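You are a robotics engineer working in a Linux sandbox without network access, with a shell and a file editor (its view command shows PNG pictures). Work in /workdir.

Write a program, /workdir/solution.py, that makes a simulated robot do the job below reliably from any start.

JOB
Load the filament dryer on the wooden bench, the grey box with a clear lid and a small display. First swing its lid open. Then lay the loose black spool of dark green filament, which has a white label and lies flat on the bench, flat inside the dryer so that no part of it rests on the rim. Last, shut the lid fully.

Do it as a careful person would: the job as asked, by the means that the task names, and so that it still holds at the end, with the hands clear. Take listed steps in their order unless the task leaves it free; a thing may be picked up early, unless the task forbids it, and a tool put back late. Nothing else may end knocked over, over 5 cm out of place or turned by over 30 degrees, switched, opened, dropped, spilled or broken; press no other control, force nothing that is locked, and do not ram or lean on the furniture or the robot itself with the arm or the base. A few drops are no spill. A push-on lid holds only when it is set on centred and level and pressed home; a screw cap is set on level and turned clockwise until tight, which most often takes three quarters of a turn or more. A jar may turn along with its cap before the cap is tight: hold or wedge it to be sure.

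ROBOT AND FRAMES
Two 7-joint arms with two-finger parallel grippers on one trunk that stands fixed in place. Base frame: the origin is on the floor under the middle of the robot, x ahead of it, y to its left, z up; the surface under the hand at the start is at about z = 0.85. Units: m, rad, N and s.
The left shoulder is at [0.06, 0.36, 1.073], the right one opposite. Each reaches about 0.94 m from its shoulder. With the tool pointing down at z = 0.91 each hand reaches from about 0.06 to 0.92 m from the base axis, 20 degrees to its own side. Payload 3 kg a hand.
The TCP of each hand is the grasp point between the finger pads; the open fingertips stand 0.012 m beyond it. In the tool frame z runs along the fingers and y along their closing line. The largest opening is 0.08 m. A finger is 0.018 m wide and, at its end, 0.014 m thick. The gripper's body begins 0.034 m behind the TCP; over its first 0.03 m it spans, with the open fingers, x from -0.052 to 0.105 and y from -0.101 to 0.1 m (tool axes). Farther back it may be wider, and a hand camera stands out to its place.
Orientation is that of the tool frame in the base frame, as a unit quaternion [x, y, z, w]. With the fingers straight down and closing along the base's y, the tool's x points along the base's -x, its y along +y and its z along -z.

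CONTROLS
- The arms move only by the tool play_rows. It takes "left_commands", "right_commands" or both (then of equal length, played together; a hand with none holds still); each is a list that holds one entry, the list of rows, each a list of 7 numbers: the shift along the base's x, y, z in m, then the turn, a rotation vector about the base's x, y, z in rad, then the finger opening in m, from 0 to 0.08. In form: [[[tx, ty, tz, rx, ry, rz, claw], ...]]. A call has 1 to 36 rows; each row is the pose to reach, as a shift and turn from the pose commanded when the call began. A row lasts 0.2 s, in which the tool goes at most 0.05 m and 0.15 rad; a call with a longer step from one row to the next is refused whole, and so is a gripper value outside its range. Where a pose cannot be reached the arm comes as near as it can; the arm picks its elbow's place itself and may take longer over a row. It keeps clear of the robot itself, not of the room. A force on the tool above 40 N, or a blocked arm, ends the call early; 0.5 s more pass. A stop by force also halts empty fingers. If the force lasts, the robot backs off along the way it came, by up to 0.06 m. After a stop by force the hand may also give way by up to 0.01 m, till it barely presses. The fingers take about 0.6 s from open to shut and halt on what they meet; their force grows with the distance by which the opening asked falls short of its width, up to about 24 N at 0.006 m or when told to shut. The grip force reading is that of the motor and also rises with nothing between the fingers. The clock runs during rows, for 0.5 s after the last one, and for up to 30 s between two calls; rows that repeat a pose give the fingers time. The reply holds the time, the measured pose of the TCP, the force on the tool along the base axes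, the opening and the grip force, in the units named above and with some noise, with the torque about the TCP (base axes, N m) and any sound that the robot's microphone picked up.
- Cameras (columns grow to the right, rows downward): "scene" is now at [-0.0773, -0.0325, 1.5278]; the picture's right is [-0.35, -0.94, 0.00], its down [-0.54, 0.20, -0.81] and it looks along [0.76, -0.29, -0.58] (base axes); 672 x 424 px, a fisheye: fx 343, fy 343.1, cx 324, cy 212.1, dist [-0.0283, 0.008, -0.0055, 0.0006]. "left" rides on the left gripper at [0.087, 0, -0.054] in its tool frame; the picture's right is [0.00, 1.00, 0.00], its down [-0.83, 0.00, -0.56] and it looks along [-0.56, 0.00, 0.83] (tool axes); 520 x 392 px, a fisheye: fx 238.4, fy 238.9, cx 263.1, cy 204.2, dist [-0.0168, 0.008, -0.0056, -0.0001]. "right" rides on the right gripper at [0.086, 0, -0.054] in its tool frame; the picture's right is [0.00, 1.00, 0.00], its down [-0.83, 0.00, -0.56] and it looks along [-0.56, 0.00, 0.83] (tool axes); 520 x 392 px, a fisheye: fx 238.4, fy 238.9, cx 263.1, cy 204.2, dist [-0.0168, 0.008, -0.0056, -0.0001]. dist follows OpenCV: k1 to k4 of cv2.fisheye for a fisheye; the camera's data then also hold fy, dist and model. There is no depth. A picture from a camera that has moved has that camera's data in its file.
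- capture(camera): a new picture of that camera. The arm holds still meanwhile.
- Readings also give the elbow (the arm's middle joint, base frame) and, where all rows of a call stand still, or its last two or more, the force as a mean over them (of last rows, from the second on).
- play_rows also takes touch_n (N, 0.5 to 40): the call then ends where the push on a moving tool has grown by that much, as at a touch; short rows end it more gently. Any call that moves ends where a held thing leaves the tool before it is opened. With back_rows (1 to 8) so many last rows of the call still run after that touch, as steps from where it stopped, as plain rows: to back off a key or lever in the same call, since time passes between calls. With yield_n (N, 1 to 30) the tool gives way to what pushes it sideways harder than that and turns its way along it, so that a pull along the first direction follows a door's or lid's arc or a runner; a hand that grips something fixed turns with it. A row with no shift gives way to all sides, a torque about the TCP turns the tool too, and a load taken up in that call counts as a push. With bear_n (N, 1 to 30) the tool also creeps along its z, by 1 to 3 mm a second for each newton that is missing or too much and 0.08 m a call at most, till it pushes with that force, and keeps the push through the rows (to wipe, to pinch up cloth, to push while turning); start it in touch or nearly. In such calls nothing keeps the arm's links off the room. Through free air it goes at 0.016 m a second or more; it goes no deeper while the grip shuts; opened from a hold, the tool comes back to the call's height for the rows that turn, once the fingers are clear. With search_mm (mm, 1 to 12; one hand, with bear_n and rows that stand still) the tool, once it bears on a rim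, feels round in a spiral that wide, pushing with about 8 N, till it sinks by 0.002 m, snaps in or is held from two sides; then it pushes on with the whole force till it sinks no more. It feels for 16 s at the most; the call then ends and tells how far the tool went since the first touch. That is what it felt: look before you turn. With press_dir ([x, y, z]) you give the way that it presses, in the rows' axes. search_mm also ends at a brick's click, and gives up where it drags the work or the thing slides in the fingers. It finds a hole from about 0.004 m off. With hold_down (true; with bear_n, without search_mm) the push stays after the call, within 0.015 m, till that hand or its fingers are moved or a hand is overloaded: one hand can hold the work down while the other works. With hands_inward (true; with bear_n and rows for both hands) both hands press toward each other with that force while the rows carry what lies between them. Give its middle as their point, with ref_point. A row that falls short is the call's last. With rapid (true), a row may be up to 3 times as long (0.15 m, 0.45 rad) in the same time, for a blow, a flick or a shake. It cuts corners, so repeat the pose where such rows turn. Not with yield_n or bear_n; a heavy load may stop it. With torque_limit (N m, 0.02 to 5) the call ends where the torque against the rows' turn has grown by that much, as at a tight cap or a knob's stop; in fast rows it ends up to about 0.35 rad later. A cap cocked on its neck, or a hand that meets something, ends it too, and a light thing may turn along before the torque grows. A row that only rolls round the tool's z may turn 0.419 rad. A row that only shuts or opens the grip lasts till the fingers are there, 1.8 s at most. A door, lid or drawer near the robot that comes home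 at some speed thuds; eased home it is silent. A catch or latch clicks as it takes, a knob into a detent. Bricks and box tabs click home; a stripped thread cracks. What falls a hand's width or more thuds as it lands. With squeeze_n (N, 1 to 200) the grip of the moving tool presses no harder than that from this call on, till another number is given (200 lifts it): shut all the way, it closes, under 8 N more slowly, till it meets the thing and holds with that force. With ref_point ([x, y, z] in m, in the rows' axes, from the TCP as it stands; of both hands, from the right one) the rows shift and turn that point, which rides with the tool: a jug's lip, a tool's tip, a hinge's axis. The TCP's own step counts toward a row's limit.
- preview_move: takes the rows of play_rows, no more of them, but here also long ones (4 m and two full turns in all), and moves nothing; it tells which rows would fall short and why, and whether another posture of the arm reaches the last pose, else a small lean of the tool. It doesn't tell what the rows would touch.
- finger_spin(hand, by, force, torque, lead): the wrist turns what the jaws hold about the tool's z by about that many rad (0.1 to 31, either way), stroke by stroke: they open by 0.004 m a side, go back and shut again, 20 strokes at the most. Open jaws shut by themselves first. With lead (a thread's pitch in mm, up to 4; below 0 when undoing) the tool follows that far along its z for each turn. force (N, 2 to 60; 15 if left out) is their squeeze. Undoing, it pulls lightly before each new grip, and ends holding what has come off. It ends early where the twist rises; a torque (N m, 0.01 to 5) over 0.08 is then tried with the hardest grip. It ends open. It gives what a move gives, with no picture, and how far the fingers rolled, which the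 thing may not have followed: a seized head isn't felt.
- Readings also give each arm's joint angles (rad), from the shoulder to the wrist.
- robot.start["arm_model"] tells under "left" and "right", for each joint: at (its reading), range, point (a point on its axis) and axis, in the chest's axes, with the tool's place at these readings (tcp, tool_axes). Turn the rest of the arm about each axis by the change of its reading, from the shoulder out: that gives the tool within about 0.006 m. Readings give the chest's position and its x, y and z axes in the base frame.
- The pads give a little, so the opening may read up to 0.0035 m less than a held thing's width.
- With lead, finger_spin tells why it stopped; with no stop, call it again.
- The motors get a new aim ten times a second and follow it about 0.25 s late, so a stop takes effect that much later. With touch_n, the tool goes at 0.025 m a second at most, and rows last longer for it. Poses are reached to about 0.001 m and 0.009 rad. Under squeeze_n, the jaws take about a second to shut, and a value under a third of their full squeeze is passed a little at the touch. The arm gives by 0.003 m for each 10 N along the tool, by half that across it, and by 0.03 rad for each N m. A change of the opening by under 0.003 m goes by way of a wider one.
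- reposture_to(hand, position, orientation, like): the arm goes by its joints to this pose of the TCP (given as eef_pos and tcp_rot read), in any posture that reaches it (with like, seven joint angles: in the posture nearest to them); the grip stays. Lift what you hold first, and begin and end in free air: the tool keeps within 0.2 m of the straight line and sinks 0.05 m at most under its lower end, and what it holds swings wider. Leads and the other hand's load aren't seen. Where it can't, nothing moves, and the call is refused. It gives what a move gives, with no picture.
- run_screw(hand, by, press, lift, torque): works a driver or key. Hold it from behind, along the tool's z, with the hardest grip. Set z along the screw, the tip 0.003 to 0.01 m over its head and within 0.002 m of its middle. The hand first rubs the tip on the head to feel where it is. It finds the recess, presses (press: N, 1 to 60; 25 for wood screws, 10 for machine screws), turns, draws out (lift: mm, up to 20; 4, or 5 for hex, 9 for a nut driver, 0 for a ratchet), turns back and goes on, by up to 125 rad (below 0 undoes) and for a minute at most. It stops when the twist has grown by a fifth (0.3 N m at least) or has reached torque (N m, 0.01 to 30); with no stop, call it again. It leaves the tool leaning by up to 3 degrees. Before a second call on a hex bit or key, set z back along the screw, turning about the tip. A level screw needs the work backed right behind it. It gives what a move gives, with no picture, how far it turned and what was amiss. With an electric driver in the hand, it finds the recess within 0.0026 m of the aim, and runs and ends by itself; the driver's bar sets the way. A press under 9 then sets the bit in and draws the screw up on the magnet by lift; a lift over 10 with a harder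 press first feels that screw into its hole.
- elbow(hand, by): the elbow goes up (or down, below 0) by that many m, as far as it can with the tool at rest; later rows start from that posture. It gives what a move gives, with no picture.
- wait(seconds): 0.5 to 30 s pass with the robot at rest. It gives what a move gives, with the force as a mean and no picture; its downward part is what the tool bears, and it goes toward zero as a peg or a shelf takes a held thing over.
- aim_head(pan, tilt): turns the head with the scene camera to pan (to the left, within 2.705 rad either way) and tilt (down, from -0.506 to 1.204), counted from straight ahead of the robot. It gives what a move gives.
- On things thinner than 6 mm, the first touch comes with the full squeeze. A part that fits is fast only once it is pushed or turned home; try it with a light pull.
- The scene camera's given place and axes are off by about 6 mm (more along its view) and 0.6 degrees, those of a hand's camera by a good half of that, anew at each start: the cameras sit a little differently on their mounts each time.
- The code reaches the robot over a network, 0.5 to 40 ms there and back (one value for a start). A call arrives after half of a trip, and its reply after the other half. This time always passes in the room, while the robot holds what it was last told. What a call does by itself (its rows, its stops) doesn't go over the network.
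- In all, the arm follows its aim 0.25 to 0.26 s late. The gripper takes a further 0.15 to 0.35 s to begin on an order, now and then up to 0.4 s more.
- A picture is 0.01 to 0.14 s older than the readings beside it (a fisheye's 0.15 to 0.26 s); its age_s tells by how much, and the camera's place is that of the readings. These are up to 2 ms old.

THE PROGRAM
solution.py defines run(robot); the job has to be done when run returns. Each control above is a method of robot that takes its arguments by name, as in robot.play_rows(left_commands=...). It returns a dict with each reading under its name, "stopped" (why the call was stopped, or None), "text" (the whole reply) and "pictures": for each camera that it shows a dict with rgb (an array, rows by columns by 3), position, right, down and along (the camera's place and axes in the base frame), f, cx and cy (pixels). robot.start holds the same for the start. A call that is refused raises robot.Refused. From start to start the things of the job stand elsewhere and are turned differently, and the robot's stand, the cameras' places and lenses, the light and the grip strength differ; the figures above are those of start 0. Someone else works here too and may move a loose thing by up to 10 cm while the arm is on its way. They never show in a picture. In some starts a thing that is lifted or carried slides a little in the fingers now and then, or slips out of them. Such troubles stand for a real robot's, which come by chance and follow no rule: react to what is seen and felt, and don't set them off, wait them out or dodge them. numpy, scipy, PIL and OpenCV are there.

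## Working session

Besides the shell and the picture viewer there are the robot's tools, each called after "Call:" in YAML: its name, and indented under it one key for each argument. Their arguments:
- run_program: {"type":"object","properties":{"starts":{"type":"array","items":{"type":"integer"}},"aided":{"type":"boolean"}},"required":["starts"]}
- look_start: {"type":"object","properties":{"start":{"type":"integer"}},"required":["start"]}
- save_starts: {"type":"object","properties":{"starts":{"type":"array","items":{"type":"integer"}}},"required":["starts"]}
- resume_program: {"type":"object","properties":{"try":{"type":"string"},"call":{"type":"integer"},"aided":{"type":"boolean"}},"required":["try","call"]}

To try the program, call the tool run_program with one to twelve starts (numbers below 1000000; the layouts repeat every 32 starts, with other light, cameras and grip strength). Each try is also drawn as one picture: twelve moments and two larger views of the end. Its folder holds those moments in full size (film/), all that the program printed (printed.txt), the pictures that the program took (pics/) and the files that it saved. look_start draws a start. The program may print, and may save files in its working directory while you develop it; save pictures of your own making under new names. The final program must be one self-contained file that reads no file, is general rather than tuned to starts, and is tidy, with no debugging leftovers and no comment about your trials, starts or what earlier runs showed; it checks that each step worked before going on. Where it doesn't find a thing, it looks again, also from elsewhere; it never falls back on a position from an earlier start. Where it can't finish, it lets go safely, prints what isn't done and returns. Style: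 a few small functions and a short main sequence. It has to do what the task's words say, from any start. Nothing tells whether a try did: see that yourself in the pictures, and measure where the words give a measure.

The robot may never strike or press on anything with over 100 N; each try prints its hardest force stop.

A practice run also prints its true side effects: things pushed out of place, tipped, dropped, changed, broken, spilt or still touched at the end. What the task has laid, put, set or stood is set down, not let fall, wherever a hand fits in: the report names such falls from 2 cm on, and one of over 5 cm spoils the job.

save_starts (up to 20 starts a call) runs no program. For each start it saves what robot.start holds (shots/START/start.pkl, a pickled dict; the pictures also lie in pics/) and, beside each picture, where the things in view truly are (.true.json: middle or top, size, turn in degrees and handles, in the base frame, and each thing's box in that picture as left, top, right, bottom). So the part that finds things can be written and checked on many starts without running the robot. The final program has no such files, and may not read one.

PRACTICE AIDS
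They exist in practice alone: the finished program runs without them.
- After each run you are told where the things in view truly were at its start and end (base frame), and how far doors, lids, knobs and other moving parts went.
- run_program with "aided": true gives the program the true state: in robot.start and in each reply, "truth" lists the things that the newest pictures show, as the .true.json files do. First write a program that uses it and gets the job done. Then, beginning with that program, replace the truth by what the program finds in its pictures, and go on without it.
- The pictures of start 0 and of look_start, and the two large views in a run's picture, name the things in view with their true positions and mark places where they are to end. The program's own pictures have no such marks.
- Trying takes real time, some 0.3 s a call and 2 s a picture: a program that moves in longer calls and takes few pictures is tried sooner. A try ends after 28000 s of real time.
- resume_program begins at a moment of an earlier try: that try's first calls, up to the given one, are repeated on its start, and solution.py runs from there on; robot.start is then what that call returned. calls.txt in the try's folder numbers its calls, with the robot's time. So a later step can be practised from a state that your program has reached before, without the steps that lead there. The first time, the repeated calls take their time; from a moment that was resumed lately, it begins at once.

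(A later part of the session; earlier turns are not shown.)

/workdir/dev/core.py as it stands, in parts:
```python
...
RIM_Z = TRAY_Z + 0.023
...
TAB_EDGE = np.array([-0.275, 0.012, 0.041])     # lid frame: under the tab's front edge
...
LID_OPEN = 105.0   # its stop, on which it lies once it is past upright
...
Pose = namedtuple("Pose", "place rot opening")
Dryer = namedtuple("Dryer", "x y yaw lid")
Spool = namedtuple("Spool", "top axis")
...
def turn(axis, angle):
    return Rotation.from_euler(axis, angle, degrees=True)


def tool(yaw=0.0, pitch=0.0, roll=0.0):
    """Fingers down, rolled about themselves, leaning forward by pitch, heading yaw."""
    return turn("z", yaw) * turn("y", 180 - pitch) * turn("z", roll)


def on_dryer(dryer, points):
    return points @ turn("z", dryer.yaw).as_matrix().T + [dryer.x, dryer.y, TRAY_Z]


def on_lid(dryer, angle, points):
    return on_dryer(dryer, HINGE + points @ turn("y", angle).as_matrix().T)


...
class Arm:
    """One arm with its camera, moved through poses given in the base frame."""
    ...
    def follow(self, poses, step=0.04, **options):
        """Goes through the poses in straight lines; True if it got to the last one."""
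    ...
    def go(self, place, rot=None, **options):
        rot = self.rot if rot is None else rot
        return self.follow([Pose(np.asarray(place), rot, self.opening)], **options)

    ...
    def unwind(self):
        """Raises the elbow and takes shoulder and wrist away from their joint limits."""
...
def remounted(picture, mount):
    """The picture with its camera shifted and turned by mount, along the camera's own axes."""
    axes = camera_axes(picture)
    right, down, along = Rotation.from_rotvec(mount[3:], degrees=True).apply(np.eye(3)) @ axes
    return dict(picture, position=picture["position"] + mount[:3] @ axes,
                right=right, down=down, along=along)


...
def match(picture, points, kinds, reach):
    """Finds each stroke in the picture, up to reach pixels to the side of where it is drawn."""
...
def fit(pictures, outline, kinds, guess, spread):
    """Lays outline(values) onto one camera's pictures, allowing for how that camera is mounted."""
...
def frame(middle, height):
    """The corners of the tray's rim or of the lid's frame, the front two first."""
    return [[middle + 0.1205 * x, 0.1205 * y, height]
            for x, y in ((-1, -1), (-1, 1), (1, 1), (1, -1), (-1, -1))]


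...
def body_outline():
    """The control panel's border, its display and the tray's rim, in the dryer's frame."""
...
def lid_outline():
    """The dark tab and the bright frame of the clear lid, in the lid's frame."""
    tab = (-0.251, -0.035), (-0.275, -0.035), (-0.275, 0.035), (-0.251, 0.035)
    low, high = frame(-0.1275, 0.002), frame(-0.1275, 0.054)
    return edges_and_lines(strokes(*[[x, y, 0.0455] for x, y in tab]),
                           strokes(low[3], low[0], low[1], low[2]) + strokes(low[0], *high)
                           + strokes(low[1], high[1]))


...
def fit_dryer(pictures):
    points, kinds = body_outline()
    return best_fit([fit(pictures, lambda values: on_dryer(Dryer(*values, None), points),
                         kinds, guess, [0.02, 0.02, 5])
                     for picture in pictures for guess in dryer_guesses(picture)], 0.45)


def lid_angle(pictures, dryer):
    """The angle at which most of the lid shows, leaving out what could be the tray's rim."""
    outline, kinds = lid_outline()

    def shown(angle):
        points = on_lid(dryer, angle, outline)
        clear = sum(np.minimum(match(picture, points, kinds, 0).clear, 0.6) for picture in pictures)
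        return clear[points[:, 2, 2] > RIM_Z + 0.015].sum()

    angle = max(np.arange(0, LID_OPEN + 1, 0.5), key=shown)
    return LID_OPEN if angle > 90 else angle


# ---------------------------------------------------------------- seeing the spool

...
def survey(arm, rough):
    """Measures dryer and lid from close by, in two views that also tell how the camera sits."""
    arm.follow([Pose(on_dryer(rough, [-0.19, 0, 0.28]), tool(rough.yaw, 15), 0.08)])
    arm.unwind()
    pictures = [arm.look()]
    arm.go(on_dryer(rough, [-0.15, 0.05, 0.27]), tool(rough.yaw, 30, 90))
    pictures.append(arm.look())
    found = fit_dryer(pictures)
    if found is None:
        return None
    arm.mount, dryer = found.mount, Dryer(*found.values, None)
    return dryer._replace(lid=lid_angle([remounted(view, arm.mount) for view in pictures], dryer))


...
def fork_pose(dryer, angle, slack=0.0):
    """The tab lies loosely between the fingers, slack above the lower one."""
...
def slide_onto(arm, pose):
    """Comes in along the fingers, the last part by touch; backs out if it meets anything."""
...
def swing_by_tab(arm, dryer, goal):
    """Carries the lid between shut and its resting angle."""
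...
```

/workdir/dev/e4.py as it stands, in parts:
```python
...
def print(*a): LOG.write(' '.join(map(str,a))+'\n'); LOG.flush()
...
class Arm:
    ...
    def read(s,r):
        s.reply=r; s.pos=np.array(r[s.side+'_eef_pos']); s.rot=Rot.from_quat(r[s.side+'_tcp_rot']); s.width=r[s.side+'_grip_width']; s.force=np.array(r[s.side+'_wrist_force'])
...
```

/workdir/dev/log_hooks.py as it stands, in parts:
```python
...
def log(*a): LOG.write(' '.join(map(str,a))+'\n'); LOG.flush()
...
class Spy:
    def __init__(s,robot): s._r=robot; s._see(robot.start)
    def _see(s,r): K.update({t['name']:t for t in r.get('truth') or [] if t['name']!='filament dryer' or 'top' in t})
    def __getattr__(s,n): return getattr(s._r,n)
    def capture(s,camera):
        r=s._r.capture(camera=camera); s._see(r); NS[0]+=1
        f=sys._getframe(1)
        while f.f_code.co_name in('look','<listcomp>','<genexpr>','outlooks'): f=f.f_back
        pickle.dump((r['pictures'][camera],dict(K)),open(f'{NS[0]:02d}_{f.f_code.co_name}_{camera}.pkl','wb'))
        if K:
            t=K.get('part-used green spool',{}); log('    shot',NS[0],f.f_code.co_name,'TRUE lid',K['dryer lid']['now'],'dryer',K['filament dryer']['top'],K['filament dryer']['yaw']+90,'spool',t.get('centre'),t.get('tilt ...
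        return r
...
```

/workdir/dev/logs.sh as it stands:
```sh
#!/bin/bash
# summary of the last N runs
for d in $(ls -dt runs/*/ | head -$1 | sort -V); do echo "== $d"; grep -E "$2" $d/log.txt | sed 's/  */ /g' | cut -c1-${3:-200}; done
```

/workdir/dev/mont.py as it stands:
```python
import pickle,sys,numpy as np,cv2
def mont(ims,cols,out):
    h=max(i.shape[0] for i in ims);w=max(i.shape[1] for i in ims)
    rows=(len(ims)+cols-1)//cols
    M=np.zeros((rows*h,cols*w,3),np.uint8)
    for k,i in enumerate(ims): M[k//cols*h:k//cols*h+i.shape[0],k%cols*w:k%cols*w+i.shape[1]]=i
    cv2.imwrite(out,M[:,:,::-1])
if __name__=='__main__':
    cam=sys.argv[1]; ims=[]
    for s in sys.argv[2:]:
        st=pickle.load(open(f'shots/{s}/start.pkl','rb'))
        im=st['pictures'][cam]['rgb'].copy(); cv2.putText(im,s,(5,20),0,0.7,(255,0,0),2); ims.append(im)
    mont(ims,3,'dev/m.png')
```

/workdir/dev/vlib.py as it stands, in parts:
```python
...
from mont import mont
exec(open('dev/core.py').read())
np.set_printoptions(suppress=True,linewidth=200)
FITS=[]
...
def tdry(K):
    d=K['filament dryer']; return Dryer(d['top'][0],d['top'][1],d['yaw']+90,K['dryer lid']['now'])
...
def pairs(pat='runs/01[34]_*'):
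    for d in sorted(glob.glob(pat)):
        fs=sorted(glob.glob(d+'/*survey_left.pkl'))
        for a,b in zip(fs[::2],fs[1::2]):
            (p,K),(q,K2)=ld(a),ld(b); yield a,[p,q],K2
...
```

```bash
cd /workdir; cat runs/016_*/printed.txt; dev/logs.sh 8 'SEEN|STOP|heard' 150 | sed 's/STOP the force on the tool changed.*/TOUCH/; s/el=.*q=\[[^]]*\]//' | sed -E 's/^( SEEN dryer [0-9]+ \[[^]]*\] \[[0-9.]*),.*/\1]/'
```

```text
== runs/016_start96/
 SEEN dryer 3 [0.6693, 0.1382, -0.2716, 0.5] [0.77]
 SEEN dryer 5 [0.6695, 0.1388, -0.2483, 72.5] [0.72]
 SEEN dryer 7 [0.6692, 0.1387, -0.335, 105.0] [0.72]
 SEEN spool 8 ([0.4196, -0.1418, 0.916], 0.0) [0.87, 0.65, 0.37, 0.36, 0.31]
 SEEN spool 9 ([0.4204, -0.1351, 0.916], 0.0) [0.75, 0.51, 0.43, 0.36, 0.3]
 87.7 l hold_spool p=[ 0.419 -0.137 0.928] F=[-0.3 -0.9 0.4] w=0.0003  STOP the force on the tool c
 SEEN spool 10 ([0.4862, -0.0972, 0.916], 0.0) [0.73, 0.39, 0.37, 0.33, 0.31]
 SEEN spool 11 ([0.4854, -0.0977, 0.916], 0.0) [0.77, 0.38, 0.26, 0.25, 0.21]
111.1 l let_go p=[0.671 0.142 0.954] F=[ 0.8 -0.3 -2.7] w=0.0245  STOP the force on the tool chan
 SEEN spool 12 ([0.6705, 0.1414, 0.956], 0.0) [0.75, 0.35, 0.33, 0.25, 0.24]
 SEEN dryer 14 [0.6695, 0.1387, -0.2431, 105.0] [0.65]
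 SEEN dryer 16 [0.6692, 0.1388, -0.235, 73.0] [0.64]
 SEEN dryer 18 [0.669, 0.1377, -0.3347, 0.5] [0.64]
== runs/016_start97/
 SEEN dryer 3 [0.77, 0.0902, -0.1582, 0.5] [0.74]
 SEEN dryer 5 [0.769, 0.0907, -0.1003, 72.5] [0.76]
 SEEN dryer 7 [0.7694, 0.0911, -0.1121, 105.0] [0.77]
 SEEN spool 8 ([0.5758, -0.1857, 0.916], 0.0) [0.89, 0.64, 0.47, 0.47, 0.41]
 SEEN spool 9 ([0.5716, -0.1938, 0.916], 0.0) [0.77, 0.41, 0.39, 0.31, 0.29]
 94.4 l let_go p=[0.771 0.09 0.952] F=[ 2. -0.9 -1.7] w=0.0252  TOUCH
 SEEN spool 10 ([0.7703, 0.0902, 0.956], 0.0) [0.77, 0.41, 0.29, 0.28, 0.26]
 SEEN dryer 12 [0.7697, 0.0912, -0.0343, 105.0] [0.69]
 SEEN dryer 14 [0.7699, 0.0915, -0.0091, 74.0] [0.69]
 SEEN dryer 16 [0.7691, 0.0893, -0.2199, 0.5] [0.61]
== runs/016_start98/
 SEEN dryer 3 [0.7689, 0.1398, -0.0873, 0.5] [0.72]
 SEEN dryer 5 [0.7687, 0.1403, 0.0038, 72.5] [0.74]
 SEEN dryer 7 [0.7688, 0.1407, 0.006, 105.0] [0.75]
 SEEN spool 8 ([0.622, -0.1343, 0.916], 0.0) [0.77, 0.58, 0.5, 0.48, 0.46]
 SEEN spool 9 ([0.6147, -0.1344, 0.916], 0.0) [0.76, 0.36, 0.31, 0.28, 0.26]
 93.5 l let_go p=[0.77 0.142 0.953] F=[ 1.2 -0.4 -1.2] w=0.0239  STOP the force on the tool change
 SEEN spool 10 ([0.7701, 0.1425, 0.956], 0.0) [0.78, 0.36, 0.33, 0.27, 0.26]
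 SEEN dryer 12 [0.7691, 0.1408, 0.1443, 105.0] [0.66]
 SEEN dryer 14 [0.769, 0.1408, 0.2328, 72.5] [0.68]
154.8 l swing_by_tab p=[0.634 0.153 0.966] F=[ 1.2 -1.1 -0.2] w=0.0553  ['heard: thud']
 SEEN dryer 16 [0.7686, 0.1397, 0.0871, 0.5] [0.65]
== runs/016_start99/
 SEEN dryer 3 [0.7186, 0.0891, -0.1092, 0.5] [0.69]
 SEEN dryer 5 [0.7184, 0.0896, 0.0208, 72.5] [0.75]
 SEEN dryer 7 [0.7181, 0.0898, -0.0468, 105.0] [0.72]
 SEEN spool 8 ([0.5357, -0.1523, 0.916], 0.0) [0.88, 0.71, 0.5, 0.49, 0.48]
 SEEN spool 9 ([0.5175, -0.1538, 0.916], 0.0) [0.78, 0.33, 0.31, 0.28, 0.27]
 90.2 l let_go p=[0.717 0.09 0.952] F=[-1.2 -0.1 0.9] w=0.0262  STOP the force on the tool change
 SEEN spool 10 ([0.7167, 0.0912, 0.956], 0.0) [0.75, 0.44, 0.29, 0.26, 0.25]
 SEEN dryer 12 [0.7184, 0.09, 0.0271, 105.0] [0.64]
 SEEN dryer 14 [0.7185, 0.0897, 0.0422, 73.0] [0.67]
 SEEN dryer 16 [0.7183, 0.0881, -0.1951, 0.5] [0.63]
== runs/016_start100/
 SEEN dryer 3 [0.7686, 0.1396, -0.188, 0.5] [0.74]
 SEEN dryer 5 [0.7688, 0.1408, -0.1119, 72.5] [0.73]
 SEEN dryer 7 [0.7689, 0.1408, -0.2249, 105.0] [0.71]
 SEEN spool 8 ([0.5366, -0.135, 0.916], 0.0) [0.82, 0.58, 0.49, 0.44, 0.41]
 SEEN spool 9 ([0.5311, -0.1273, 0.916], 0.0) [0.76, 0.35, 0.31, 0.31, 0.3]
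 94.3 l let_go p=[0.77 0.142 0.951] F=[ 0.3 0. -0.8] w=0.0246  TOUCH
 SEEN spool 10 ([0.7697, 0.1425, 0.956], 0.0) [0.77, 0.59, 0.35, 0.33, 0.3]
 SEEN dryer 12 [0.769, 0.1408, -0.1457, 105.0] [0.62]
 SEEN dryer 14 [0.7695, 0.1408, 0.039, 73.5] [0.63]
 SEEN dryer 16 [0.7686, 0.1398, -0.1527, 0.5] [0.6]
== runs/016_start104/
 SEEN dryer 3 [0.7196, 0.0879, -0.1507, 0.0] [0.76]
 SEEN dryer 5 [0.7191, 0.0887, -0.1394, 72.5] [0.8]
 SEEN dryer 7 [0.7186, 0.0891, -0.0758, 105.0] [0.8]
 SEEN spool 8 ([0.5391, -0.1733, 0.916], 0.0) [0.87, 0.63, 0.42, 0.37, 0.33]
 SEEN spool 9 ([0.5357, -0.187, 0.916], 0.0) [0.72, 0.34, 0.33, 0.29, 0.26]
 94.0 l let_go p=[0.717 0.089 0.952] F=[ 1.6 -0.3 -0.8] w=0.0263  STOP the force on the tool chan
 SEEN spool 10 ([0.7165, 0.0886, 0.956], 0.0) [0.8, 0.34, 0.31, 0.3, 0.29]
 SEEN dryer 12 [0.7189, 0.0892, -0.0717, 105.0] [0.7]
 SEEN dryer 14 [0.7189, 0.089, -0.0508, 72.5] [0.7]
 SEEN dryer 16 [0.7181, 0.0871, -0.2518, 0.5] [0.65]
== runs/016_start105/
 SEEN dryer 3 [0.6716, 0.1402, -0.1934, 0.0] [0.75]
 SEEN dryer 5 [0.6716, 0.1413, -0.0463, 73.0] [0.72]
 SEEN dryer 7 [0.6716, 0.1414, 0.0173, 105.0] [0.75]
 SEEN spool 8 ([0.551, -0.1235, 0.916], 0.0) [0.82, 0.6, 0.5, 0.45, 0.33]
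 SEEN spool 9 ([0.538, -0.1097, 0.916], 0.0) [0.77, 0.36, 0.31, 0.29, 0.28]
 98.0 l let_go p=[0.673 0.142 0.953] F=[ 0.3 0. -1.6] w=0.0256  STOP the force on the tool change
 SEEN spool 10 ([0.6738, 0.142, 0.956], 0.0) [0.75, 0.37, 0.32, 0.3, 0.27]
 SEEN dryer 12 [0.6717, 0.1412, 0.0365, 105.0] [0.64]
 SEEN dryer 14 [0.672, 0.1412, 0.1055, 72.0] [0.66]
 SEEN dryer 16 [0.6718, 0.14, -0.1585, 0.0] [0.59]
== runs/016_start106/
 SEEN dryer 3 [0.7202, 0.1406, 0.1602, 0.5] [0.71]
 SEEN dryer 5 [0.7199, 0.1417, 0.2826, 73.0] [0.78]
 SEEN dryer 7 [0.7202, 0.1423, 0.4088, 105.0] [0.78]
 SEEN spool 8 ([0.5368, -0.1366, 0.916], 0.0) [0.89, 0.63, 0.47, 0.37, 0.3]
 SEEN spool 9 ([0.5324, -0.1449, 0.916], 0.0) [0.74, 0.34, 0.3, 0.29, 0.29]
 92.2 l let_go p=[0.723 0.141 0.952] F=[ 2.2 -1.2 -0.8] w=0.0251  STOP the force on the tool change
 SEEN spool 10 ([0.7226, 0.1392, 0.956], 0.0) [0.73, 0.32, 0.28, 0.27, 0.23]
 SEEN dryer 12 [0.7206, 0.1424, 0.47, 105.0] [0.68]
 SEEN dryer 14 [0.7207, 0.1428, 0.6141, 73.0] [0.69]
 SEEN dryer 16 [0.7207, 0.1414, 0.3657, 0.5] [0.65]
```

```bash
cd /workdir; for s in 98 97 100; do echo $s; grep -E 'slide_onto|swing_by_tab' runs/016_start$s/log.txt | tail -6 | sed 's/el=.*q=\[[^]]*\]//'; done; tail -22 runs/016_start98/calls.txt | cut -c1-160
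```

```text
98
144.2 l slide_onto p=[0.807 0.153 1.251] F=[ 0.7 -0.6  0.2] w=0.0254   
145.1 l slide_onto p=[0.831 0.152 1.214] F=[-0.2  0.1  0.5] w=0.0254   
147.0 l slide_onto p=[0.852 0.155 1.185] F=[-0.7  0.4  1.3] w=0.0254   
152.2 l swing_by_tab p=[0.647 0.15  1.   ] F=[-1.5  0.1 -0.9] w=0.0557   
154.8 l swing_by_tab p=[0.634 0.153 0.966] F=[ 1.2 -1.1 -0.2] w=0.0553   ['heard: thud']
156.6 l swing_by_tab p=[0.574 0.153 1.019] F=[ 0.2 -0.2  0.3] w=0.0553   
97
145.7 l slide_onto p=[0.815 0.106 1.251] F=[-0.6 -0.4  0.1] w=0.0249   
146.6 l slide_onto p=[0.84  0.101 1.216] F=[-0.8 -0.1  1.1] w=0.0249   
148.6 l slide_onto p=[0.861 0.104 1.186] F=[0.1 0.  0.5] w=0.0249   
153.8 l swing_by_tab p=[0.647 0.102 1.002] F=[-0.1  0.2 -0.9] w=0.055   
156.5 l swing_by_tab p=[0.636 0.104 0.966] F=[ 0.1 -0.5 -0.5] w=0.0546   
158.3 l swing_by_tab p=[0.576 0.103 1.02 ] F=[ 0.   0.3 -0.7] w=0.0546   
100
144.6 l slide_onto p=[0.813 0.153 1.252] F=[-0.5 -0.4  0. ] w=0.0252   
145.5 l slide_onto p=[0.837 0.154 1.216] F=[ 0.3  0.  -0.8] w=0.0252   
147.4 l slide_onto p=[0.855 0.151 1.183] F=[-1.   0.5  0.1] w=0.0252   
152.5 l swing_by_tab p=[0.647 0.154 1.001] F=[-0.5  0.6 -1.6] w=0.0555   
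155.2 l swing_by_tab p=[0.634 0.152 0.967] F=[ 0.  -0.1  0.5] w=0.0552   
156.9 l swing_by_tab p=[0.576 0.152 1.021] F=[-1.  -0.2 -0.4] w=0.0552   
73 131.2 s elbow
74 136.1 s reposture_to
75 137.1 s wait
76 137.1 s capture
77 140.4 s play_rows
78 141.4 s wait
79 141.4 s capture
80 144.2 s play_rows
81 145.1 s play_rows
82 147.0 s play_rows
83 152.2 s play_rows
84 154.8 s play_rows
85 156.6 s play_rows
86 159.8 s play_rows
87 160.7 s elbow
88 161.7 s wait
89 161.7 s capture
90 165.0 s play_rows
91 166.0 s wait
92 166.0 s capture
93 170.6 s play_rows
94 171.3 s play_rows
```

Call:
run_program:
  starts: [98,97,75,76,77,80,83,84]
  aided: true

```text
start 98: the program ran to its end; ended at 185 s after 104 calls; force stops 0; side effects: none; picture: runs/017_start98/film.png
truly, at the start (base frame, m): dryer lid middle [0.765, 0.14, 0.952], turned to -0.0 degrees (shut 0.0, open 105.0); part-used green spool middle [0.617, -0.135, 0.883], turned 57.0 degrees; filament dryer top [0.77, 0.14, 0.89], turned -90.0 degrees
truly, at the end (base frame, m): dryer lid middle [0.766, 0.14, 0.952], turned to -0.0 degrees (shut 0.0, open 105.0); part-used green spool middle [0.77, 0.139, 0.923], turned 57.0 degrees
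truly, parts that move: dryer lid turns from 0 (shut) to 105 (open) degrees: -0 at the start, -0 to 105 on the way, -0 at the end; heat dial turns from -60 (shut) to 60 (open) degrees: -0 at the start, -0 to -0 on the way, 0 at the end; start key slides from 0 (shut) to 3 (open) mm: -0 at the start, -0 to -0 on the way, -0 at the end; bench scale tare button slides from 0 (shut) to 2 (open) mm: -0 at the start, -0 to -0 on the way, -0 at the end

start 97: the program ran to its end; ended at 189 s after 104 calls; force stops 0; side effects: none; picture: runs/017_start97/film.png
truly, at the start (base frame, m): dryer lid middle [0.765, 0.09, 0.952], turned to -0.0 degrees (shut 0.0, open 105.0); part-used green spool middle [0.573, -0.195, 0.883], turned -44.0 degrees; filament dryer top [0.77, 0.09, 0.89], turned -90.0 degrees
truly, at the end (base frame, m): dryer lid middle [0.766, 0.091, 0.952], turned to -0.0 degrees (shut 0.0, open 105.0); part-used green spool middle [0.772, 0.093, 0.923], turned -42.0 degrees
truly, parts that move: dryer lid turns from 0 (shut) to 105 (open) degrees: -0 at the start, -0 to 105 on the way, -0 at the end; heat dial turns from -60 (shut) to 60 (open) degrees: -0 at the start, -0 to -0 on the way, -0 at the end; start key slides from 0 (shut) to 3 (open) mm: -0 at the start, -0 to -0 on the way, -0 at the end; bench scale tare button slides from 0 (shut) to 2 (open) mm: -0 at the start, -0 to -0 on the way, -0 at the end

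start 75: the program ran to its end; ended at 185 s after 95 calls; force stops 0; side effects: none; picture: runs/017_start75/film.png
truly, at the start (base frame, m): dryer lid middle [0.715, 0.14, 0.952], turned to -0.0 degrees (shut 0.0, open 105.0); part-used green spool middle [0.423, -0.153, 0.883], turned -165.0 degrees; filament dryer top [0.72, 0.14, 0.89], turned -90.0 degrees; lid middle [0.57, 0.43, 0.918], turned -90.0 degrees; gift tin middle [0.57, 0.43, 0.88], turned -90.0 degrees
truly, at the end (base frame, m): dryer lid middle [0.716, 0.14, 0.952], turned to -0.0 degrees (shut 0.0, open 105.0); part-used green spool middle [0.719, 0.14, 0.923], turned -165.0 degrees; lid middle [0.57, 0.43, 0.918], turned -90.0 degrees
truly, parts that move: dryer lid turns from 0 (shut) to 105 (open) degrees: -0 at the start, -0 to 105 on the way, -0 at the end; heat dial turns from -60 (shut) to 60 (open) degrees: -0 at the start, -0 to -0 on the way, -0 at the end; start key slides from 0 (shut) to 3 (open) mm: -0 at the start, -0 to -0 on the way, -0 at the end; bench scale tare button slides from 0 (shut) to 2 (open) mm: -0 at the start, -0 to -0 on the way, -0 at the end

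start 76: the program ran to its end; ended at 181 s after 94 calls; force stops 0; side effects: none; picture: runs/017_start76/film.png
truly, at the start (base frame, m): dryer lid middle [0.765, 0.14, 0.952], turned to -0.0 degrees (shut 0.0, open 105.0); part-used green spool middle [0.606, -0.145, 0.883], turned -141.0 degrees; filament dryer top [0.77, 0.14, 0.89], turned -90.0 degrees
truly, at the end (base frame, m): dryer lid middle [0.766, 0.14, 0.952], turned to -0.0 degrees (shut 0.0, open 105.0); part-used green spool middle [0.771, 0.142, 0.923], turned -141.0 degrees
truly, parts that move: dryer lid turns from 0 (shut) to 105 (open) degrees: -0 at the start, -0 to 105 on the way, -0 at the end; heat dial turns from -60 (shut) to 60 (open) degrees: -0 at the start, -0 to -0 on the way, 0 at the end; start key slides from 0 (shut) to 3 (open) mm: -0 at the start, -0 to -0 on the way, -0 at the end; bench scale tare button slides from 0 (shut) to 2 (open) mm: -0 at the start, -0 to -0 on the way, -0 at the end

start 77: the program ran to its end; ended at 181 s after 95 calls; force stops 0; side effects: none; picture: runs/017_start77/film.png
truly, at the start (base frame, m): dryer lid middle [0.665, 0.14, 0.952], turned to -0.0 degrees (shut 0.0, open 105.0); part-used green spool middle [0.435, -0.161, 0.883], turned 178.0 degrees; filament dryer top [0.67, 0.14, 0.89], turned -90.0 degrees
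truly, at the end (base frame, m): dryer lid middle [0.666, 0.14, 0.952], turned to -0.0 degrees (shut 0.0, open 105.0); part-used green spool middle [0.675, 0.14, 0.923], turned 178.0 degrees; lid middle [0.52, 0.43, 0.918], turned -90.0 degrees
truly, parts that move: dryer lid turns from 0 (shut) to 105 (open) degrees: -0 at the start, -0 to 105 on the way, -0 at the end; heat dial turns from -60 (shut) to 60 (open) degrees: -0 at the start, -0 to -0 on the way, -0 at the end; start key slides from 0 (shut) to 3 (open) mm: -0 at the start, -0 to -0 on the way, -0 at the end; bench scale tare button slides from 0 (shut) to 2 (open) mm: -0 at the start, -0 to -0 on the way, -0 at the end

start 80: the program ran to its end; ended at 178 s after 95 calls; force stops 0; side effects: none; picture: runs/017_start80/film.png
truly, at the start (base frame, m): dryer lid middle [0.665, 0.14, 0.952], turned to -0.0 degrees (shut 0.0, open 105.0); part-used green spool middle [0.492, -0.171, 0.883], turned -89.0 degrees; filament dryer top [0.67, 0.14, 0.89], turned -90.0 degrees
truly, at the end (base frame, m): dryer lid middle [0.666, 0.14, 0.952], turned to -0.0 degrees (shut 0.0, open 105.0); part-used green spool middle [0.672, 0.138, 0.923], turned -89.0 degrees; lid middle [0.52, 0.43, 0.918], turned -90.0 degrees
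truly, parts that move: dryer lid turns from 0 (shut) to 105 (open) degrees: -0 at the start, -0 to 105 on the way, -0 at the end; heat dial turns from -60 (shut) to 60 (open) degrees: -0 at the start, -0 to -0 on the way, -0 at the end; start key slides from 0 (shut) to 3 (open) mm: -0 at the start, -0 to -0 on the way, -0 at the end; bench scale tare button slides from 0 (shut) to 2 (open) mm: -0 at the start, -0 to -0 on the way, -0 at the end

start 83: the program ran to its end; ended at 176 s after 94 calls; force stops 0; side effects: none; picture: runs/017_start83/film.png
truly, at the start (base frame, m): dryer lid middle [0.765, 0.14, 0.952], turned to -0.0 degrees (shut 0.0, open 105.0); part-used green spool middle [0.504, -0.143, 0.883], turned 125.0 degrees; filament dryer top [0.77, 0.14, 0.89], turned -90.0 degrees
truly, at the end (base frame, m): dryer lid middle [0.766, 0.14, 0.952], turned to -0.0 degrees (shut 0.0, open 105.0); part-used green spool middle [0.769, 0.139, 0.923], turned 125.0 degrees
truly, parts that move: dryer lid turns from 0 (shut) to 105 (open) degrees: -0 at the start, -0 to 105 on the way, -0 at the end; heat dial turns from -60 (shut) to 60 (open) degrees: -0 at the start, -0 to -0 on the way, 0 at the end; start key slides from 0 (shut) to 3 (open) mm: -0 at the start, -0 to -0 on the way, -0 at the end; bench scale tare button slides from 0 (shut) to 2 (open) mm: -0 at the start, -0 to -0 on the way, -0 at the end

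start 84: the program ran to its end; ended at 179 s after 95 calls; force stops 0; side effects: none; picture: runs/017_start84/film.png
truly, at the start (base frame, m): dryer lid middle [0.715, 0.14, 0.952], turned to -0.0 degrees (shut 0.0, open 105.0); part-used green spool middle [0.548, -0.135, 0.883], turned -119.0 degrees; filament dryer top [0.72, 0.14, 0.89], turned -90.0 degrees; lid middle [0.57, 0.43, 0.918], turned -90.0 degrees
truly, at the end (base frame, m): dryer lid middle [0.716, 0.14, 0.952], turned to -0.0 degrees (shut 0.0, open 105.0); part-used green spool middle [0.72, 0.139, 0.923], turned -119.0 degrees; lid middle [0.57, 0.43, 0.918], turned -90.0 degrees
truly, parts that move: dryer lid turns from 0 (shut) to 105 (open) degrees: -0 at the start, -0 to 105 on the way, -0 at the end; heat dial turns from -60 (shut) to 60 (open) degrees: -0 at the start, -0 to -0 on the way, -0 at the end; start key slides from 0 (shut) to 3 (open) mm: -0 at the start, -0 to -0 on the way, -0 at the end; bench scale tare button slides from 0 (shut) to 2 (open) mm: -0 at the start, -0 to -0 on the way, -0 at the end
```

```bash
cd /workdir; dev/logs.sh 8 'heard|STOP' 170 | sed 's/el=.*q=\[[^]]*\]//' | grep -v let_go; cat > dev/v12.py <<'E'
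exec(open('dev/vlib.py').read())
D=[]
bp,bk=body_outline()
for f,ps,K in pairs('runs/01[3457]_*'):
    t=tdry(K); r=fit(ps,lambda v:on_dryer(Dryer(*v,0),bp),bk,t[:3],[.02,.02,5]); D.append((f,ps,t,r))
pickle.dump([(f,tuple(t),tuple(r)) for f,ps,t,r in D],open('dev/D.pkl','wb'))
lp,lk=lid_outline()
def tab(d,a): return on_lid(d,a,TAB_EDGE)
for lo,hi in((-1,5),(60,90)):
    E=[]
    for f,ps,t,r in D:
        if not lo<t.lid<hi: continue
        d=Dryer(*r.values,None); a=lid_angle([remounted(p,r.mount) for p in ps],d)
        j=fit(ps,lambda v:np.r_[on_dryer(Dryer(*v),bp),on_lid(Dryer(*v),v[3],lp)],np.r_[bk,lk],[*r.values,a],[.02,.02,5,5]); dj=Dryer(*j.values)
        R=turn('y',-t.lid)
        E.append([a-t.lid,*(R.apply(tab(d,a)-tab(t,t.lid))*1e3),dj.lid-t.lid,*(R.apply(tab(dj,dj.lid)-tab(t,t.lid))*1e3),*((np.array(dj[:3])-t[:3])*[1e3,1e3,1]),r.share])
    E=np.array(E); print(lo,len(E),'scan: ang tabxyz | joint: ang tabxyz | joint body'); print(E.min(0).round(1),E.mean(0).round(1),E.max(0).round(1),sep='\n')
E
python dev/v12.py
```

```text
== runs/017_start75/
== runs/017_start76/
== runs/017_start77/
== runs/017_start80/
== runs/017_start83/
159.6 l swing_by_tab p=[0.637 0.152 0.966] F=[ 0.2 0.3 -0.2] w=0.0552  ['heard: thud']
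== runs/017_start84/
== runs/017_start97/
 82.7 l hold_spool p=[ 0.571 -0.193 0.928] F=[ 0.8 0.2 -1.1] w=0.0001  STOP the force on the tool changed by as much a
== runs/017_start98/
 80.5 l hold_spool p=[ 0.615 -0.134 0.928] F=[0.9 0.1 0.5] w=0.0001  STOP the force on the tool changed by as much as
-1 36 scan: ang tabxyz | joint: ang tabxyz | joint body
[ 0.  -1.9 -2.8  0.   0.1 -1.6 -2.1  0.3 -1.8 -2.3 -0.3  0.6]
[ 0.3  0.4 -1.2  1.4  0.2  1.  -0.6  1.2  0.8 -0.7 -0.   0.7]
[0.5 2.5 0.9 2.4 0.4 2.7 1.4 2.1 2.5 1.  0.3 0.8]
60 37 scan: ang tabxyz | joint: ang tabxyz | joint body
[-0.4 -0.2 -2.8 -1.1  0.1 -0.4 -2.9 -0.3 -2.  -2.6 -0.3  0.6]
[ 0.6  0.5 -0.2  3.1  0.3  0.3 -0.4  1.9  0.3 -0.4 -0.   0.7]
[1.2 1.3 1.9 6.9 0.6 0.8 1.7 3.6 2.  1.2 0.4 0.8]
```

```bash
cd /workdir; python - <<'E'
s=open('dev/core.py').read()
s=s.replace("low, high = frame(-0.1275, 0.002), frame(-0.1275, 0.054)","low, high = frame(-0.127, 0.003), frame(-0.127, 0.055)").replace("[x, y, 0.0455]","[x, y, 0.046]")
a=s.index('def lid_angle'); b=s.index('# ---------------------------------------------------------------- seeing the spool')
s=s[:a]+'''def lid_guess(pictures, dryer):
    """The angle at which most of the lid shows, leaving out what could be the tray's rim."""
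    outline, kinds = lid_outline()

    def shown(angle):
        points = on_lid(dryer, angle, outline)
        clear = sum(np.minimum(match(picture, points, kinds, 0).clear, 0.6) for picture in pictures)
        return clear[points[:, 2, 2] > RIM_Z + 0.015].sum()

    return max(np.arange(0, LID_OPEN + 1, 0.5), key=shown)


def fit_with_lid(pictures, body):
    """Refines a fit of the dryer's body together with the lid's angle."""
    angle = lid_guess([remounted(view, body.mount) for view in pictures], Dryer(*body.values))
    if angle > 90:
        return body._replace(values=np.r_[body.values, LID_OPEN])
    (base, base_kinds), (lid, lid_kinds) = body_outline(), lid_outline()
    return fit(pictures, lambda v: np.r_[on_dryer(Dryer(*v), base), on_lid(Dryer(*v), v[3], lid)],
               np.r_[base_kinds, lid_kinds], [*body.values, angle], [0.02, 0.02, 5, 5])


'''+s[b:]
s=s.replace('''    found = fit_dryer(pictures)
    if found is None:
        return None
    arm.mount, dryer = found.mount, Dryer(*found.values, None)
    return dryer._replace(lid=lid_angle([remounted(view, arm.mount) for view in pictures], dryer))
''','''    body = fit_dryer(pictures)
    if body is None:
        return None
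    _, values, arm.mount = fit_with_lid(pictures, body)
    return Dryer(*values)
''')
s=s.replace('Dryer = namedtuple("Dryer", "x y yaw lid")','Dryer = namedtuple("Dryer", "x y yaw lid", defaults=[None])').replace('Dryer(*values, None)','Dryer(*values)').replace('Dryer(*found.values, None)','Dryer(*found.values)')
open('dev/core.py','w').write(s)
E
cat > dev/v12.py <<'E'
exec(open('dev/vlib.py').read())
def tab(d,a): return on_lid(d,a,TAB_EDGE)
E=[]
for f,ps,K in pairs(sys.argv[1]):
    t=tdry(K); b=fit_dryer(ps); bad=max([x.share for x in FITS if np.hypot(*(x.values[:2]-t[:2]))>.01],default=0); j=fit_with_lid(ps,b); d=Dryer(*j.values)
    E.append([t.lid,d.lid-t.lid,*(turn('y',-t.lid).apply(tab(d,d.lid)-tab(t,t.lid))*1e3),*((np.array(d[:3])-t[:3])*[1e3,1e3,1]),b.share,bad,j.share])
E=np.array(E); print('lid err tabxyz body share bad joint')
for lo,hi in((-1,5),(5,60),(60,90),(90,110)):
    m=(E[:,0]>lo)&(E[:,0]<=hi)
    if m.any(): print(m.sum(),E[m].min(0).round(2),E[m].mean(0).round(2),E[m].max(0).round(2),sep='\n')
E
python dev/v12.py 'runs/01[3457]_*'; grep -n . runs/017_start83/calls.txt | sed -n '76,90p'
cat > dev/h1.py <<'E'

def swing(arm,dryer,goal,step,n):
    if not slide_onto(arm, fork_pose(dryer, dryer.lid, 0.009)): log('MISS'); return
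    arc = [fork_pose(dryer, angle) for angle in np.linspace(dryer.lid, goal, 25)]
    log('  -- goal',goal,'step',step)
    if arm.follow(arc[:-n]):
        for p in arc[-n:]+[fork_pose(dryer, goal, 0.009)] if SPLIT else []: arm.follow([p],step=step)
        if not SPLIT: arm.follow(arc[-n:] + [fork_pose(dryer, goal, 0.009)], step=step)
    arm.go(arm.place - arm.rot.apply([0, 0, 0.08]), step=0.015)
def run(robot):
    global SPLIT
    Arm_init(robot)
def Arm_init(robot):
    global SPLIT
    robot.start.setdefault('arm_model',{'left':{'point':[[.06,.36,0]]}})
    a=Arm(robot,'left')
    for i in range(18):
        SPLIT=False
        d=Dryer(.771+[-.002,0,.002][i%3],.14,0,72.3); swing(a,d,0,[.004,.002][i//3%2],2)
        d=d._replace(lid=0); swing_by_tab(a,d,72)
        a.follow([Pose(on_dryer(d,[-0.19,0,0.28]),tool(0,30,90),0.08)]); a.unwind()
E
cat dev/core.py dev/log_hooks.py dev/h1.py > solution.py
```

```text
lid err tabxyz body share bad joint
36
[-0.   -0.23 -2.09 -2.04 -1.11 -2.14 -2.21 -0.35  0.57  0.    0.59]
[ 0.   -0.03  0.48 -0.52 -0.15  0.49 -0.67 -0.06  0.68  0.16  0.64]
[-0.    0.15  2.17  1.45  0.72  2.16  1.02  0.3   0.78  0.23  0.7 ]
37
[70.5   0.06 -0.38 -2.97 -0.23 -2.2  -2.58 -0.36  0.59  0.13  0.5 ]
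[72.2   0.33  0.28 -0.46  1.72  0.11 -0.37 -0.06  0.71  0.17  0.62]
[73.1   0.58  0.77  1.67  3.31  1.7   1.2   0.36  0.83  0.28  0.68]
36
[105.     0.    -0.53  -2.86  -2.2   -2.28  -2.33  -0.38   0.6    0.     0.6 ]
[105.     0.    -0.03  -0.08   0.12   0.13  -0.23   0.04   0.71   0.16   0.71]
[105.     0.     0.59   2.61   2.     2.01   1.21   0.36   0.83   0.22   0.83]
76:76 141.3 s capture
77:77 144.6 s play_rows
78:78 145.6 s wait
79:79 145.7 s capture
80:80 148.9 s play_rows
81:81 149.8 s play_rows
82:82 151.7 s play_rows
83:83 156.9 s play_rows
84:84 159.6 s play_rows
85:85 161.3 s play_rows
86:86 164.6 s play_rows
87:87 165.5 s elbow
88:88 166.5 s wait
89:89 166.5 s capture
90:90 169.8 s play_rows
```

Call:
resume_program:
  try: "017_start83"
  call: 78

```text
start 83: the program ran to its end; ended at 710 s after 248 calls; force stops 0; side effects: none; picture: runs/018_start83/film.png
truly, at the start (base frame, m): dryer lid middle [0.765, 0.14, 0.952], turned to -0.0 degrees (shut 0.0, open 105.0); part-used green spool middle [0.504, -0.143, 0.883], turned 125.0 degrees; filament dryer top [0.77, 0.14, 0.89], turned -90.0 degrees
truly, at the end (base frame, m): dryer lid middle [0.908, 0.141, 1.049], turned to 78.5 degrees (shut 0.0, open 105.0); part-used green spool middle [0.769, 0.139, 0.923], turned 125.0 degrees; filament dryer top [0.77, 0.14, 0.89], turned -90.0 degrees; heat dial middle [0.607, 0.115, 0.896], turned to 0.0 degrees (shut -60.0, open 60.0); start key middle [0.613, 0.05, 0.891], slid to -0.0 (shut 0.0, open 0.003); filament dryer middle [0.742, 0.14, 0.881], turned -90.0 degrees; bead dish middle [0.725, 0.325, 0.871], turned -90.0 degrees; lid middle [0.62, 0.43, 0.918], turned -90.0 degrees; gift tin middle [0.62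, 0.43, 0.88], turned -90.0 degrees
truly, parts that move: dryer lid turns from 0 (shut) to 105 (open) degrees: -0 at the start, -0 to 105 on the way, 78.5 at the end; heat dial turns from -60 (shut) to 60 (open) degrees: -0 at the start, -0 to -0 on the way, 0 at the end; start key slides from 0 (shut) to 3 (open) mm: -0 at the start, -0 to -0 on the way, -0 at the end
```

```bash
cd /workdir; dev/logs.sh 1 'goal|heard|STOP|MISS' 170 | sed 's/el=.*q=\[[^]]*\]//'; cat $(ls -dt runs/*/ | head -1)/printed.txt
```

```text
== runs/018_start83/
 -- goal 0 step 0.004
 -- goal 0 step 0.004
 -- goal 0 step 0.004
 -- goal 0 step 0.002
278.9 l slide_onto p=[0.849 0.153 1.187] F=[-0.5 0.2 -0.6] w=0.0252  STOP the force on the tool changed by as much a
MISS
304.1 l slide_onto p=[0.854 0.152 1.19 ] F=[0.3 1. 1.6] w=0.025  STOP the force on the tool changed by as much as was
MISS
 -- goal 0 step 0.004
 -- goal 0 step 0.004
 -- goal 0 step 0.004
 -- goal 0 step 0.002
 -- goal 0 step 0.002
 -- goal 0 step 0.002
 -- goal 0 step 0.004
 -- goal 0 step 0.004
 -- goal 0 step 0.004
 -- goal 0 step 0.002
 -- goal 0 step 0.002
 -- goal 0 step 0.002
```

```bash
cd /workdir; cat > dev/h1.py <<'E'

def truth(a,tag):
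    a.robot.capture(camera='left'); d=K['filament dryer']; t=Dryer(d['top'][0],d['top'][1],d['yaw']+90,K['dryer lid']['now']); log('  ==',tag,t); return t
def run(robot):
    robot.start.setdefault('arm_model',{'left':{'point':[[.06,.36,0]]}})
    a=Arm(Spy(robot),'left')
    t=truth(a,'begin')
    for dx,dl in [(0,0),(.003,0),(-.003,0),(.003,1),(-.003,-1),(-.003,1),(.003,-1),(0,0),(.005,0),(-.005,0),(0,2),(0,-2)]:
        log('  -- case',dx,dl)
        if t.lid>85: break
        swing_by_tab(a,t._replace(x=t.x+dx,lid=t.lid+dl),0); t=truth(a,'shut')
        if t.lid<5: swing_by_tab(a,t._replace(x=t.x+dx),72); t=truth(a,'opened')
        a.follow([Pose(on_dryer(t,[-0.19,0,0.28]),tool(0,15),0.08)]); a.unwind(); a.go(on_dryer(t,[-0.15,0.05,0.27]),tool(0,30,90)); t=truth(a,'surveyed')
E
cat dev/core.py dev/log_hooks.py dev/h1.py > solution.py
```

```text
(no output)
```

Call:
resume_program:
  try: "017_start83"
  call: 78
  aided: true

```text
start 83: the program crashed; ended at 146 s after 1 calls; force stops 0; side effects: none; picture: runs/019_start83/film.png
truly, at the start (base frame, m): dryer lid middle [0.765, 0.14, 0.952], turned to -0.0 degrees (shut 0.0, open 105.0); part-used green spool middle [0.504, -0.143, 0.883], turned 125.0 degrees; filament dryer top [0.77, 0.14, 0.89], turned -90.0 degrees
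truly, at the end (base frame, m): dryer lid middle [0.895, 0.141, 1.049], turned to 72.9 degrees (shut 0.0, open 105.0); part-used green spool middle [0.769, 0.139, 0.923], turned 125.0 degrees; heat dial middle [0.607, 0.115, 0.896], turned to 0.0 degrees (shut -60.0, open 60.0); start key middle [0.613, 0.05, 0.891], slid to -0.0 (shut 0.0, open 0.003); filament dryer middle [0.742, 0.14, 0.881], turned -90.0 degrees; bead dish middle [0.725, 0.325, 0.871], turned -90.0 degrees; lid middle [0.62, 0.43, 0.918], turned -90.0 degrees; gift tin middle [0.62, 0.43, 0.88], turned -90.0 degrees; beaker of drying beads middle [0.79, 0.43, 0.898], turned -90.0 degrees
truly, parts that move: dryer lid turns from 0 (shut) to 105 (open) degrees: -0 at the start, -0 to 72.9 on the way, 72.9 at the end; heat dial turns from -60 (shut) to 60 (open) degrees: 0 at the start, 0 to 0 on the way, 0 at the end; start key slides from 0 (shut) to 3 (open) mm: -0 at the start, -0 to -0 on the way, -0 at the end
Traceback (most recent call last):
  File "solution.py", line 640, in run
    t=truth(a,'begin')
  File "solution.py", line 636, in truth
    a.robot.capture(camera='left'); d=K['filament dryer']; t=Dryer(d['top'][0],d['top'][1],d['yaw']+90,K['dryer lid']['now']); log('  ==',tag,t); return t
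    ~~~~~~~~~~~~~~~^^^^^^^^^^^^^^^
  File "solution.py", line 618, in capture
    t=K.get('part-used green spool',{}); log('    shot',NS[0],f.f_code.co_name,'TRUE lid',K['dryer lid']['now'],'dryer',K['filament dryer']['top'],K['filament dryer']['yaw']+90,'spool',t.get('centre'),t.get('tilt'))
                                                                                                                        ~^^^^^^^^^^^^^^^^^^
KeyError: 'filament dryer'
```

```bash
cd /workdir; dev/logs.sh 1 ' == | -- |heard|STOP|MISS' 170 | sed 's/el=.*q=\[[^]]*\]//'; cat $(ls -dt runs/*/ | head -1)/printed.txt
```

```text
== runs/019_start83/
Traceback (most recent call last):
  File "solution.py", line 640, in run
    t=truth(a,'begin')
  File "solution.py", line 636, in truth
    a.robot.capture(camera='left'); d=K['filament dryer']; t=Dryer(d['top'][0],d['top'][1],d['yaw']+90,K['dryer lid']['now']); log('  ==',tag,t); return t
    ~~~~~~~~~~~~~~~^^^^^^^^^^^^^^^
  File "solution.py", line 618, in capture
    t=K.get('part-used green spool',{}); log('    shot',NS[0],f.f_code.co_name,'TRUE lid',K['dryer lid']['now'],'dryer',K['filament dryer']['top'],K['filament dryer']['yaw']+90,'spool',t.get('centre'),t.get('tilt'))
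                                                                                                                        ~^^^^^^^^^^^^^^^^^^
KeyError: 'filament dryer'
```

```bash
cd /workdir; python - <<'E'
s=open('dev/log_hooks.py').read()
s=s.replace("""K.update({t['name']:t for t in r.get('truth') or [] if t['name']!='filament dryer' or 'top' in t})""","""
        K.update({t['name']:t for t in r.get('truth') or [] if t['name']!='filament dryer'})
        if 'dryer lid' in K:
            L=K['dryer lid']; y=np.arctan2(-L['axis'][0],L['axis'][1])
            K['filament dryer']=dict(top=[round(L['pivot'][0]-.126*np.cos(y),4).item(),round(L['pivot'][1]-.126*np.sin(y),4).item(),.89],yaw=round(np.degrees(y)-90,2).item())""")
s=s.replace("        if K:\n","        if 'dryer lid' in K:\n")
open('dev/log_hooks.py','w').write(s)
E
cat dev/core.py dev/log_hooks.py dev/h1.py > solution.py; python -c "import ast;ast.parse(open('solution.py').read())"
```

```text
(no output)
```

Call:
resume_program:
  try: "017_start83"
  call: 78
  aided: true

```text
start 83: the program ran to its end; ended at 532 s after 201 calls; force stops 0; side effects: none; picture: runs/020_start83/film.png
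truly, at the start (base frame, m): dryer lid middle [0.765, 0.14, 0.952], turned to -0.0 degrees (shut 0.0, open 105.0); part-used green spool middle [0.504, -0.143, 0.883], turned 125.0 degrees; filament dryer top [0.77, 0.14, 0.89], turned -90.0 degrees
truly, at the end (base frame, m): dryer lid middle [0.893, 0.141, 1.049], turned to 71.9 degrees (shut 0.0, open 105.0); part-used green spool middle [0.769, 0.139, 0.923], turned 125.0 degrees; heat dial middle [0.607, 0.115, 0.896], turned to 0.0 degrees (shut -60.0, open 60.0); start key middle [0.613, 0.05, 0.891], slid to -0.0 (shut 0.0, open 0.003); filament dryer middle [0.742, 0.14, 0.881], turned -90.0 degrees; bead dish middle [0.725, 0.325, 0.871], turned -90.0 degrees; lid middle [0.62, 0.43, 0.918], turned -90.0 degrees; gift tin middle [0.62, 0.43, 0.88], turned -90.0 degrees; beaker of drying beads middle [0.79, 0.43, 0.898], turned -90.0 degrees
truly, parts that move: dryer lid turns from 0 (shut) to 105 (open) degrees: -0 at the start, -0 to 73.3 on the way, 71.9 at the end; heat dial turns from -60 (shut) to 60 (open) degrees: 0 at the start, 0 to 0 on the way, 0 at the end; start key slides from 0 (shut) to 3 (open) mm: -0 at the start, -0 to -0 on the way, -0 at the end
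```

```bash
cd /workdir; dev/logs.sh 1 ' == | -- |heard|STOP|MISS' 170 | sed 's/el=.*q=\[[^]]*\]//'; cat $(ls -dt runs/*/ | head -1)/printed.txt
```

```text
== runs/020_start83/
 == begin Dryer(x=0.77, y=0.141, yaw=0.0, lid=72.9)
 -- case 0 0
 == shut Dryer(x=0.77, y=0.141, yaw=0.0, lid=-0.0)
 == opened Dryer(x=0.77, y=0.141, yaw=0.0, lid=72.0)
 == surveyed Dryer(x=0.77, y=0.141, yaw=0.0, lid=72.0)
 -- case 0.003 0
 == shut Dryer(x=0.77, y=0.141, yaw=0.0, lid=-0.0)
 == opened Dryer(x=0.77, y=0.141, yaw=0.0, lid=72.8)
 == surveyed Dryer(x=0.77, y=0.141, yaw=0.0, lid=72.8)
 -- case -0.003 0
 == shut Dryer(x=0.77, y=0.141, yaw=0.0, lid=-0.0)
 == opened Dryer(x=0.77, y=0.141, yaw=0.0, lid=71.3)
 == surveyed Dryer(x=0.77, y=0.141, yaw=0.0, lid=71.3)
 -- case 0.003 1
 == shut Dryer(x=0.77, y=0.141, yaw=0.0, lid=-0.0)
 == opened Dryer(x=0.77, y=0.141, yaw=0.0, lid=72.9)
 == surveyed Dryer(x=0.77, y=0.141, yaw=0.0, lid=72.9)
 -- case -0.003 -1
292.1 l slide_onto p=[0.845 0.153 1.19 ] F=[-0.3 0.3 0.9] w=0.0254  STOP the force on the tool changed by as much as
 == shut Dryer(x=0.77, y=0.141, yaw=0.0, lid=73.3)
 == surveyed Dryer(x=0.77, y=0.141, yaw=0.0, lid=73.3)
 -- case -0.003 1
 == shut Dryer(x=0.77, y=0.141, yaw=0.0, lid=-0.0)
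 == opened Dryer(x=0.77, y=0.141, yaw=0.0, lid=71.3)
 == surveyed Dryer(x=0.77, y=0.141, yaw=0.0, lid=71.3)
 -- case 0.003 -1
 == shut Dryer(x=0.77, y=0.141, yaw=0.0, lid=-0.0)
 == opened Dryer(x=0.77, y=0.141, yaw=0.0, lid=72.6)
 == surveyed Dryer(x=0.77, y=0.141, yaw=0.0, lid=72.6)
 -- case 0 0
 == shut Dryer(x=0.77, y=0.141, yaw=0.0, lid=-0.0)
 == opened Dryer(x=0.77, y=0.141, yaw=0.0, lid=71.8)
 == surveyed Dryer(x=0.77, y=0.141, yaw=0.0, lid=71.8)
 -- case 0.005 0
 == shut Dryer(x=0.77, y=0.141, yaw=0.0, lid=-0.0)
 == opened Dryer(x=0.77, y=0.141, yaw=0.0, lid=73.3)
 == surveyed Dryer(x=0.77, y=0.141, yaw=0.0, lid=73.3)
 -- case -0.005 0
 == shut Dryer(x=0.77, y=0.141, yaw=0.0, lid=-0.0)
 == opened Dryer(x=0.77, y=0.141, yaw=0.0, lid=71.1)
 == surveyed Dryer(x=0.77, y=0.141, yaw=0.0, lid=71.1)
 -- case 0 2
 == shut Dryer(x=0.77, y=0.141, yaw=0.0, lid=-0.0)
 == opened Dryer(x=0.77, y=0.141, yaw=0.0, lid=71.8)
 == surveyed Dryer(x=0.77, y=0.141, yaw=0.0, lid=71.8)
 -- case 0 -2
523.3 l slide_onto p=[0.837 0.153 1.188] F=[0. 0.2 0.1] w=0.0247  STOP the force on the tool changed by as much as was
 == shut Dryer(x=0.77, y=0.141, yaw=0.0, lid=71.9)
 == surveyed Dryer(x=0.77, y=0.141, yaw=0.0, lid=71.9)
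```

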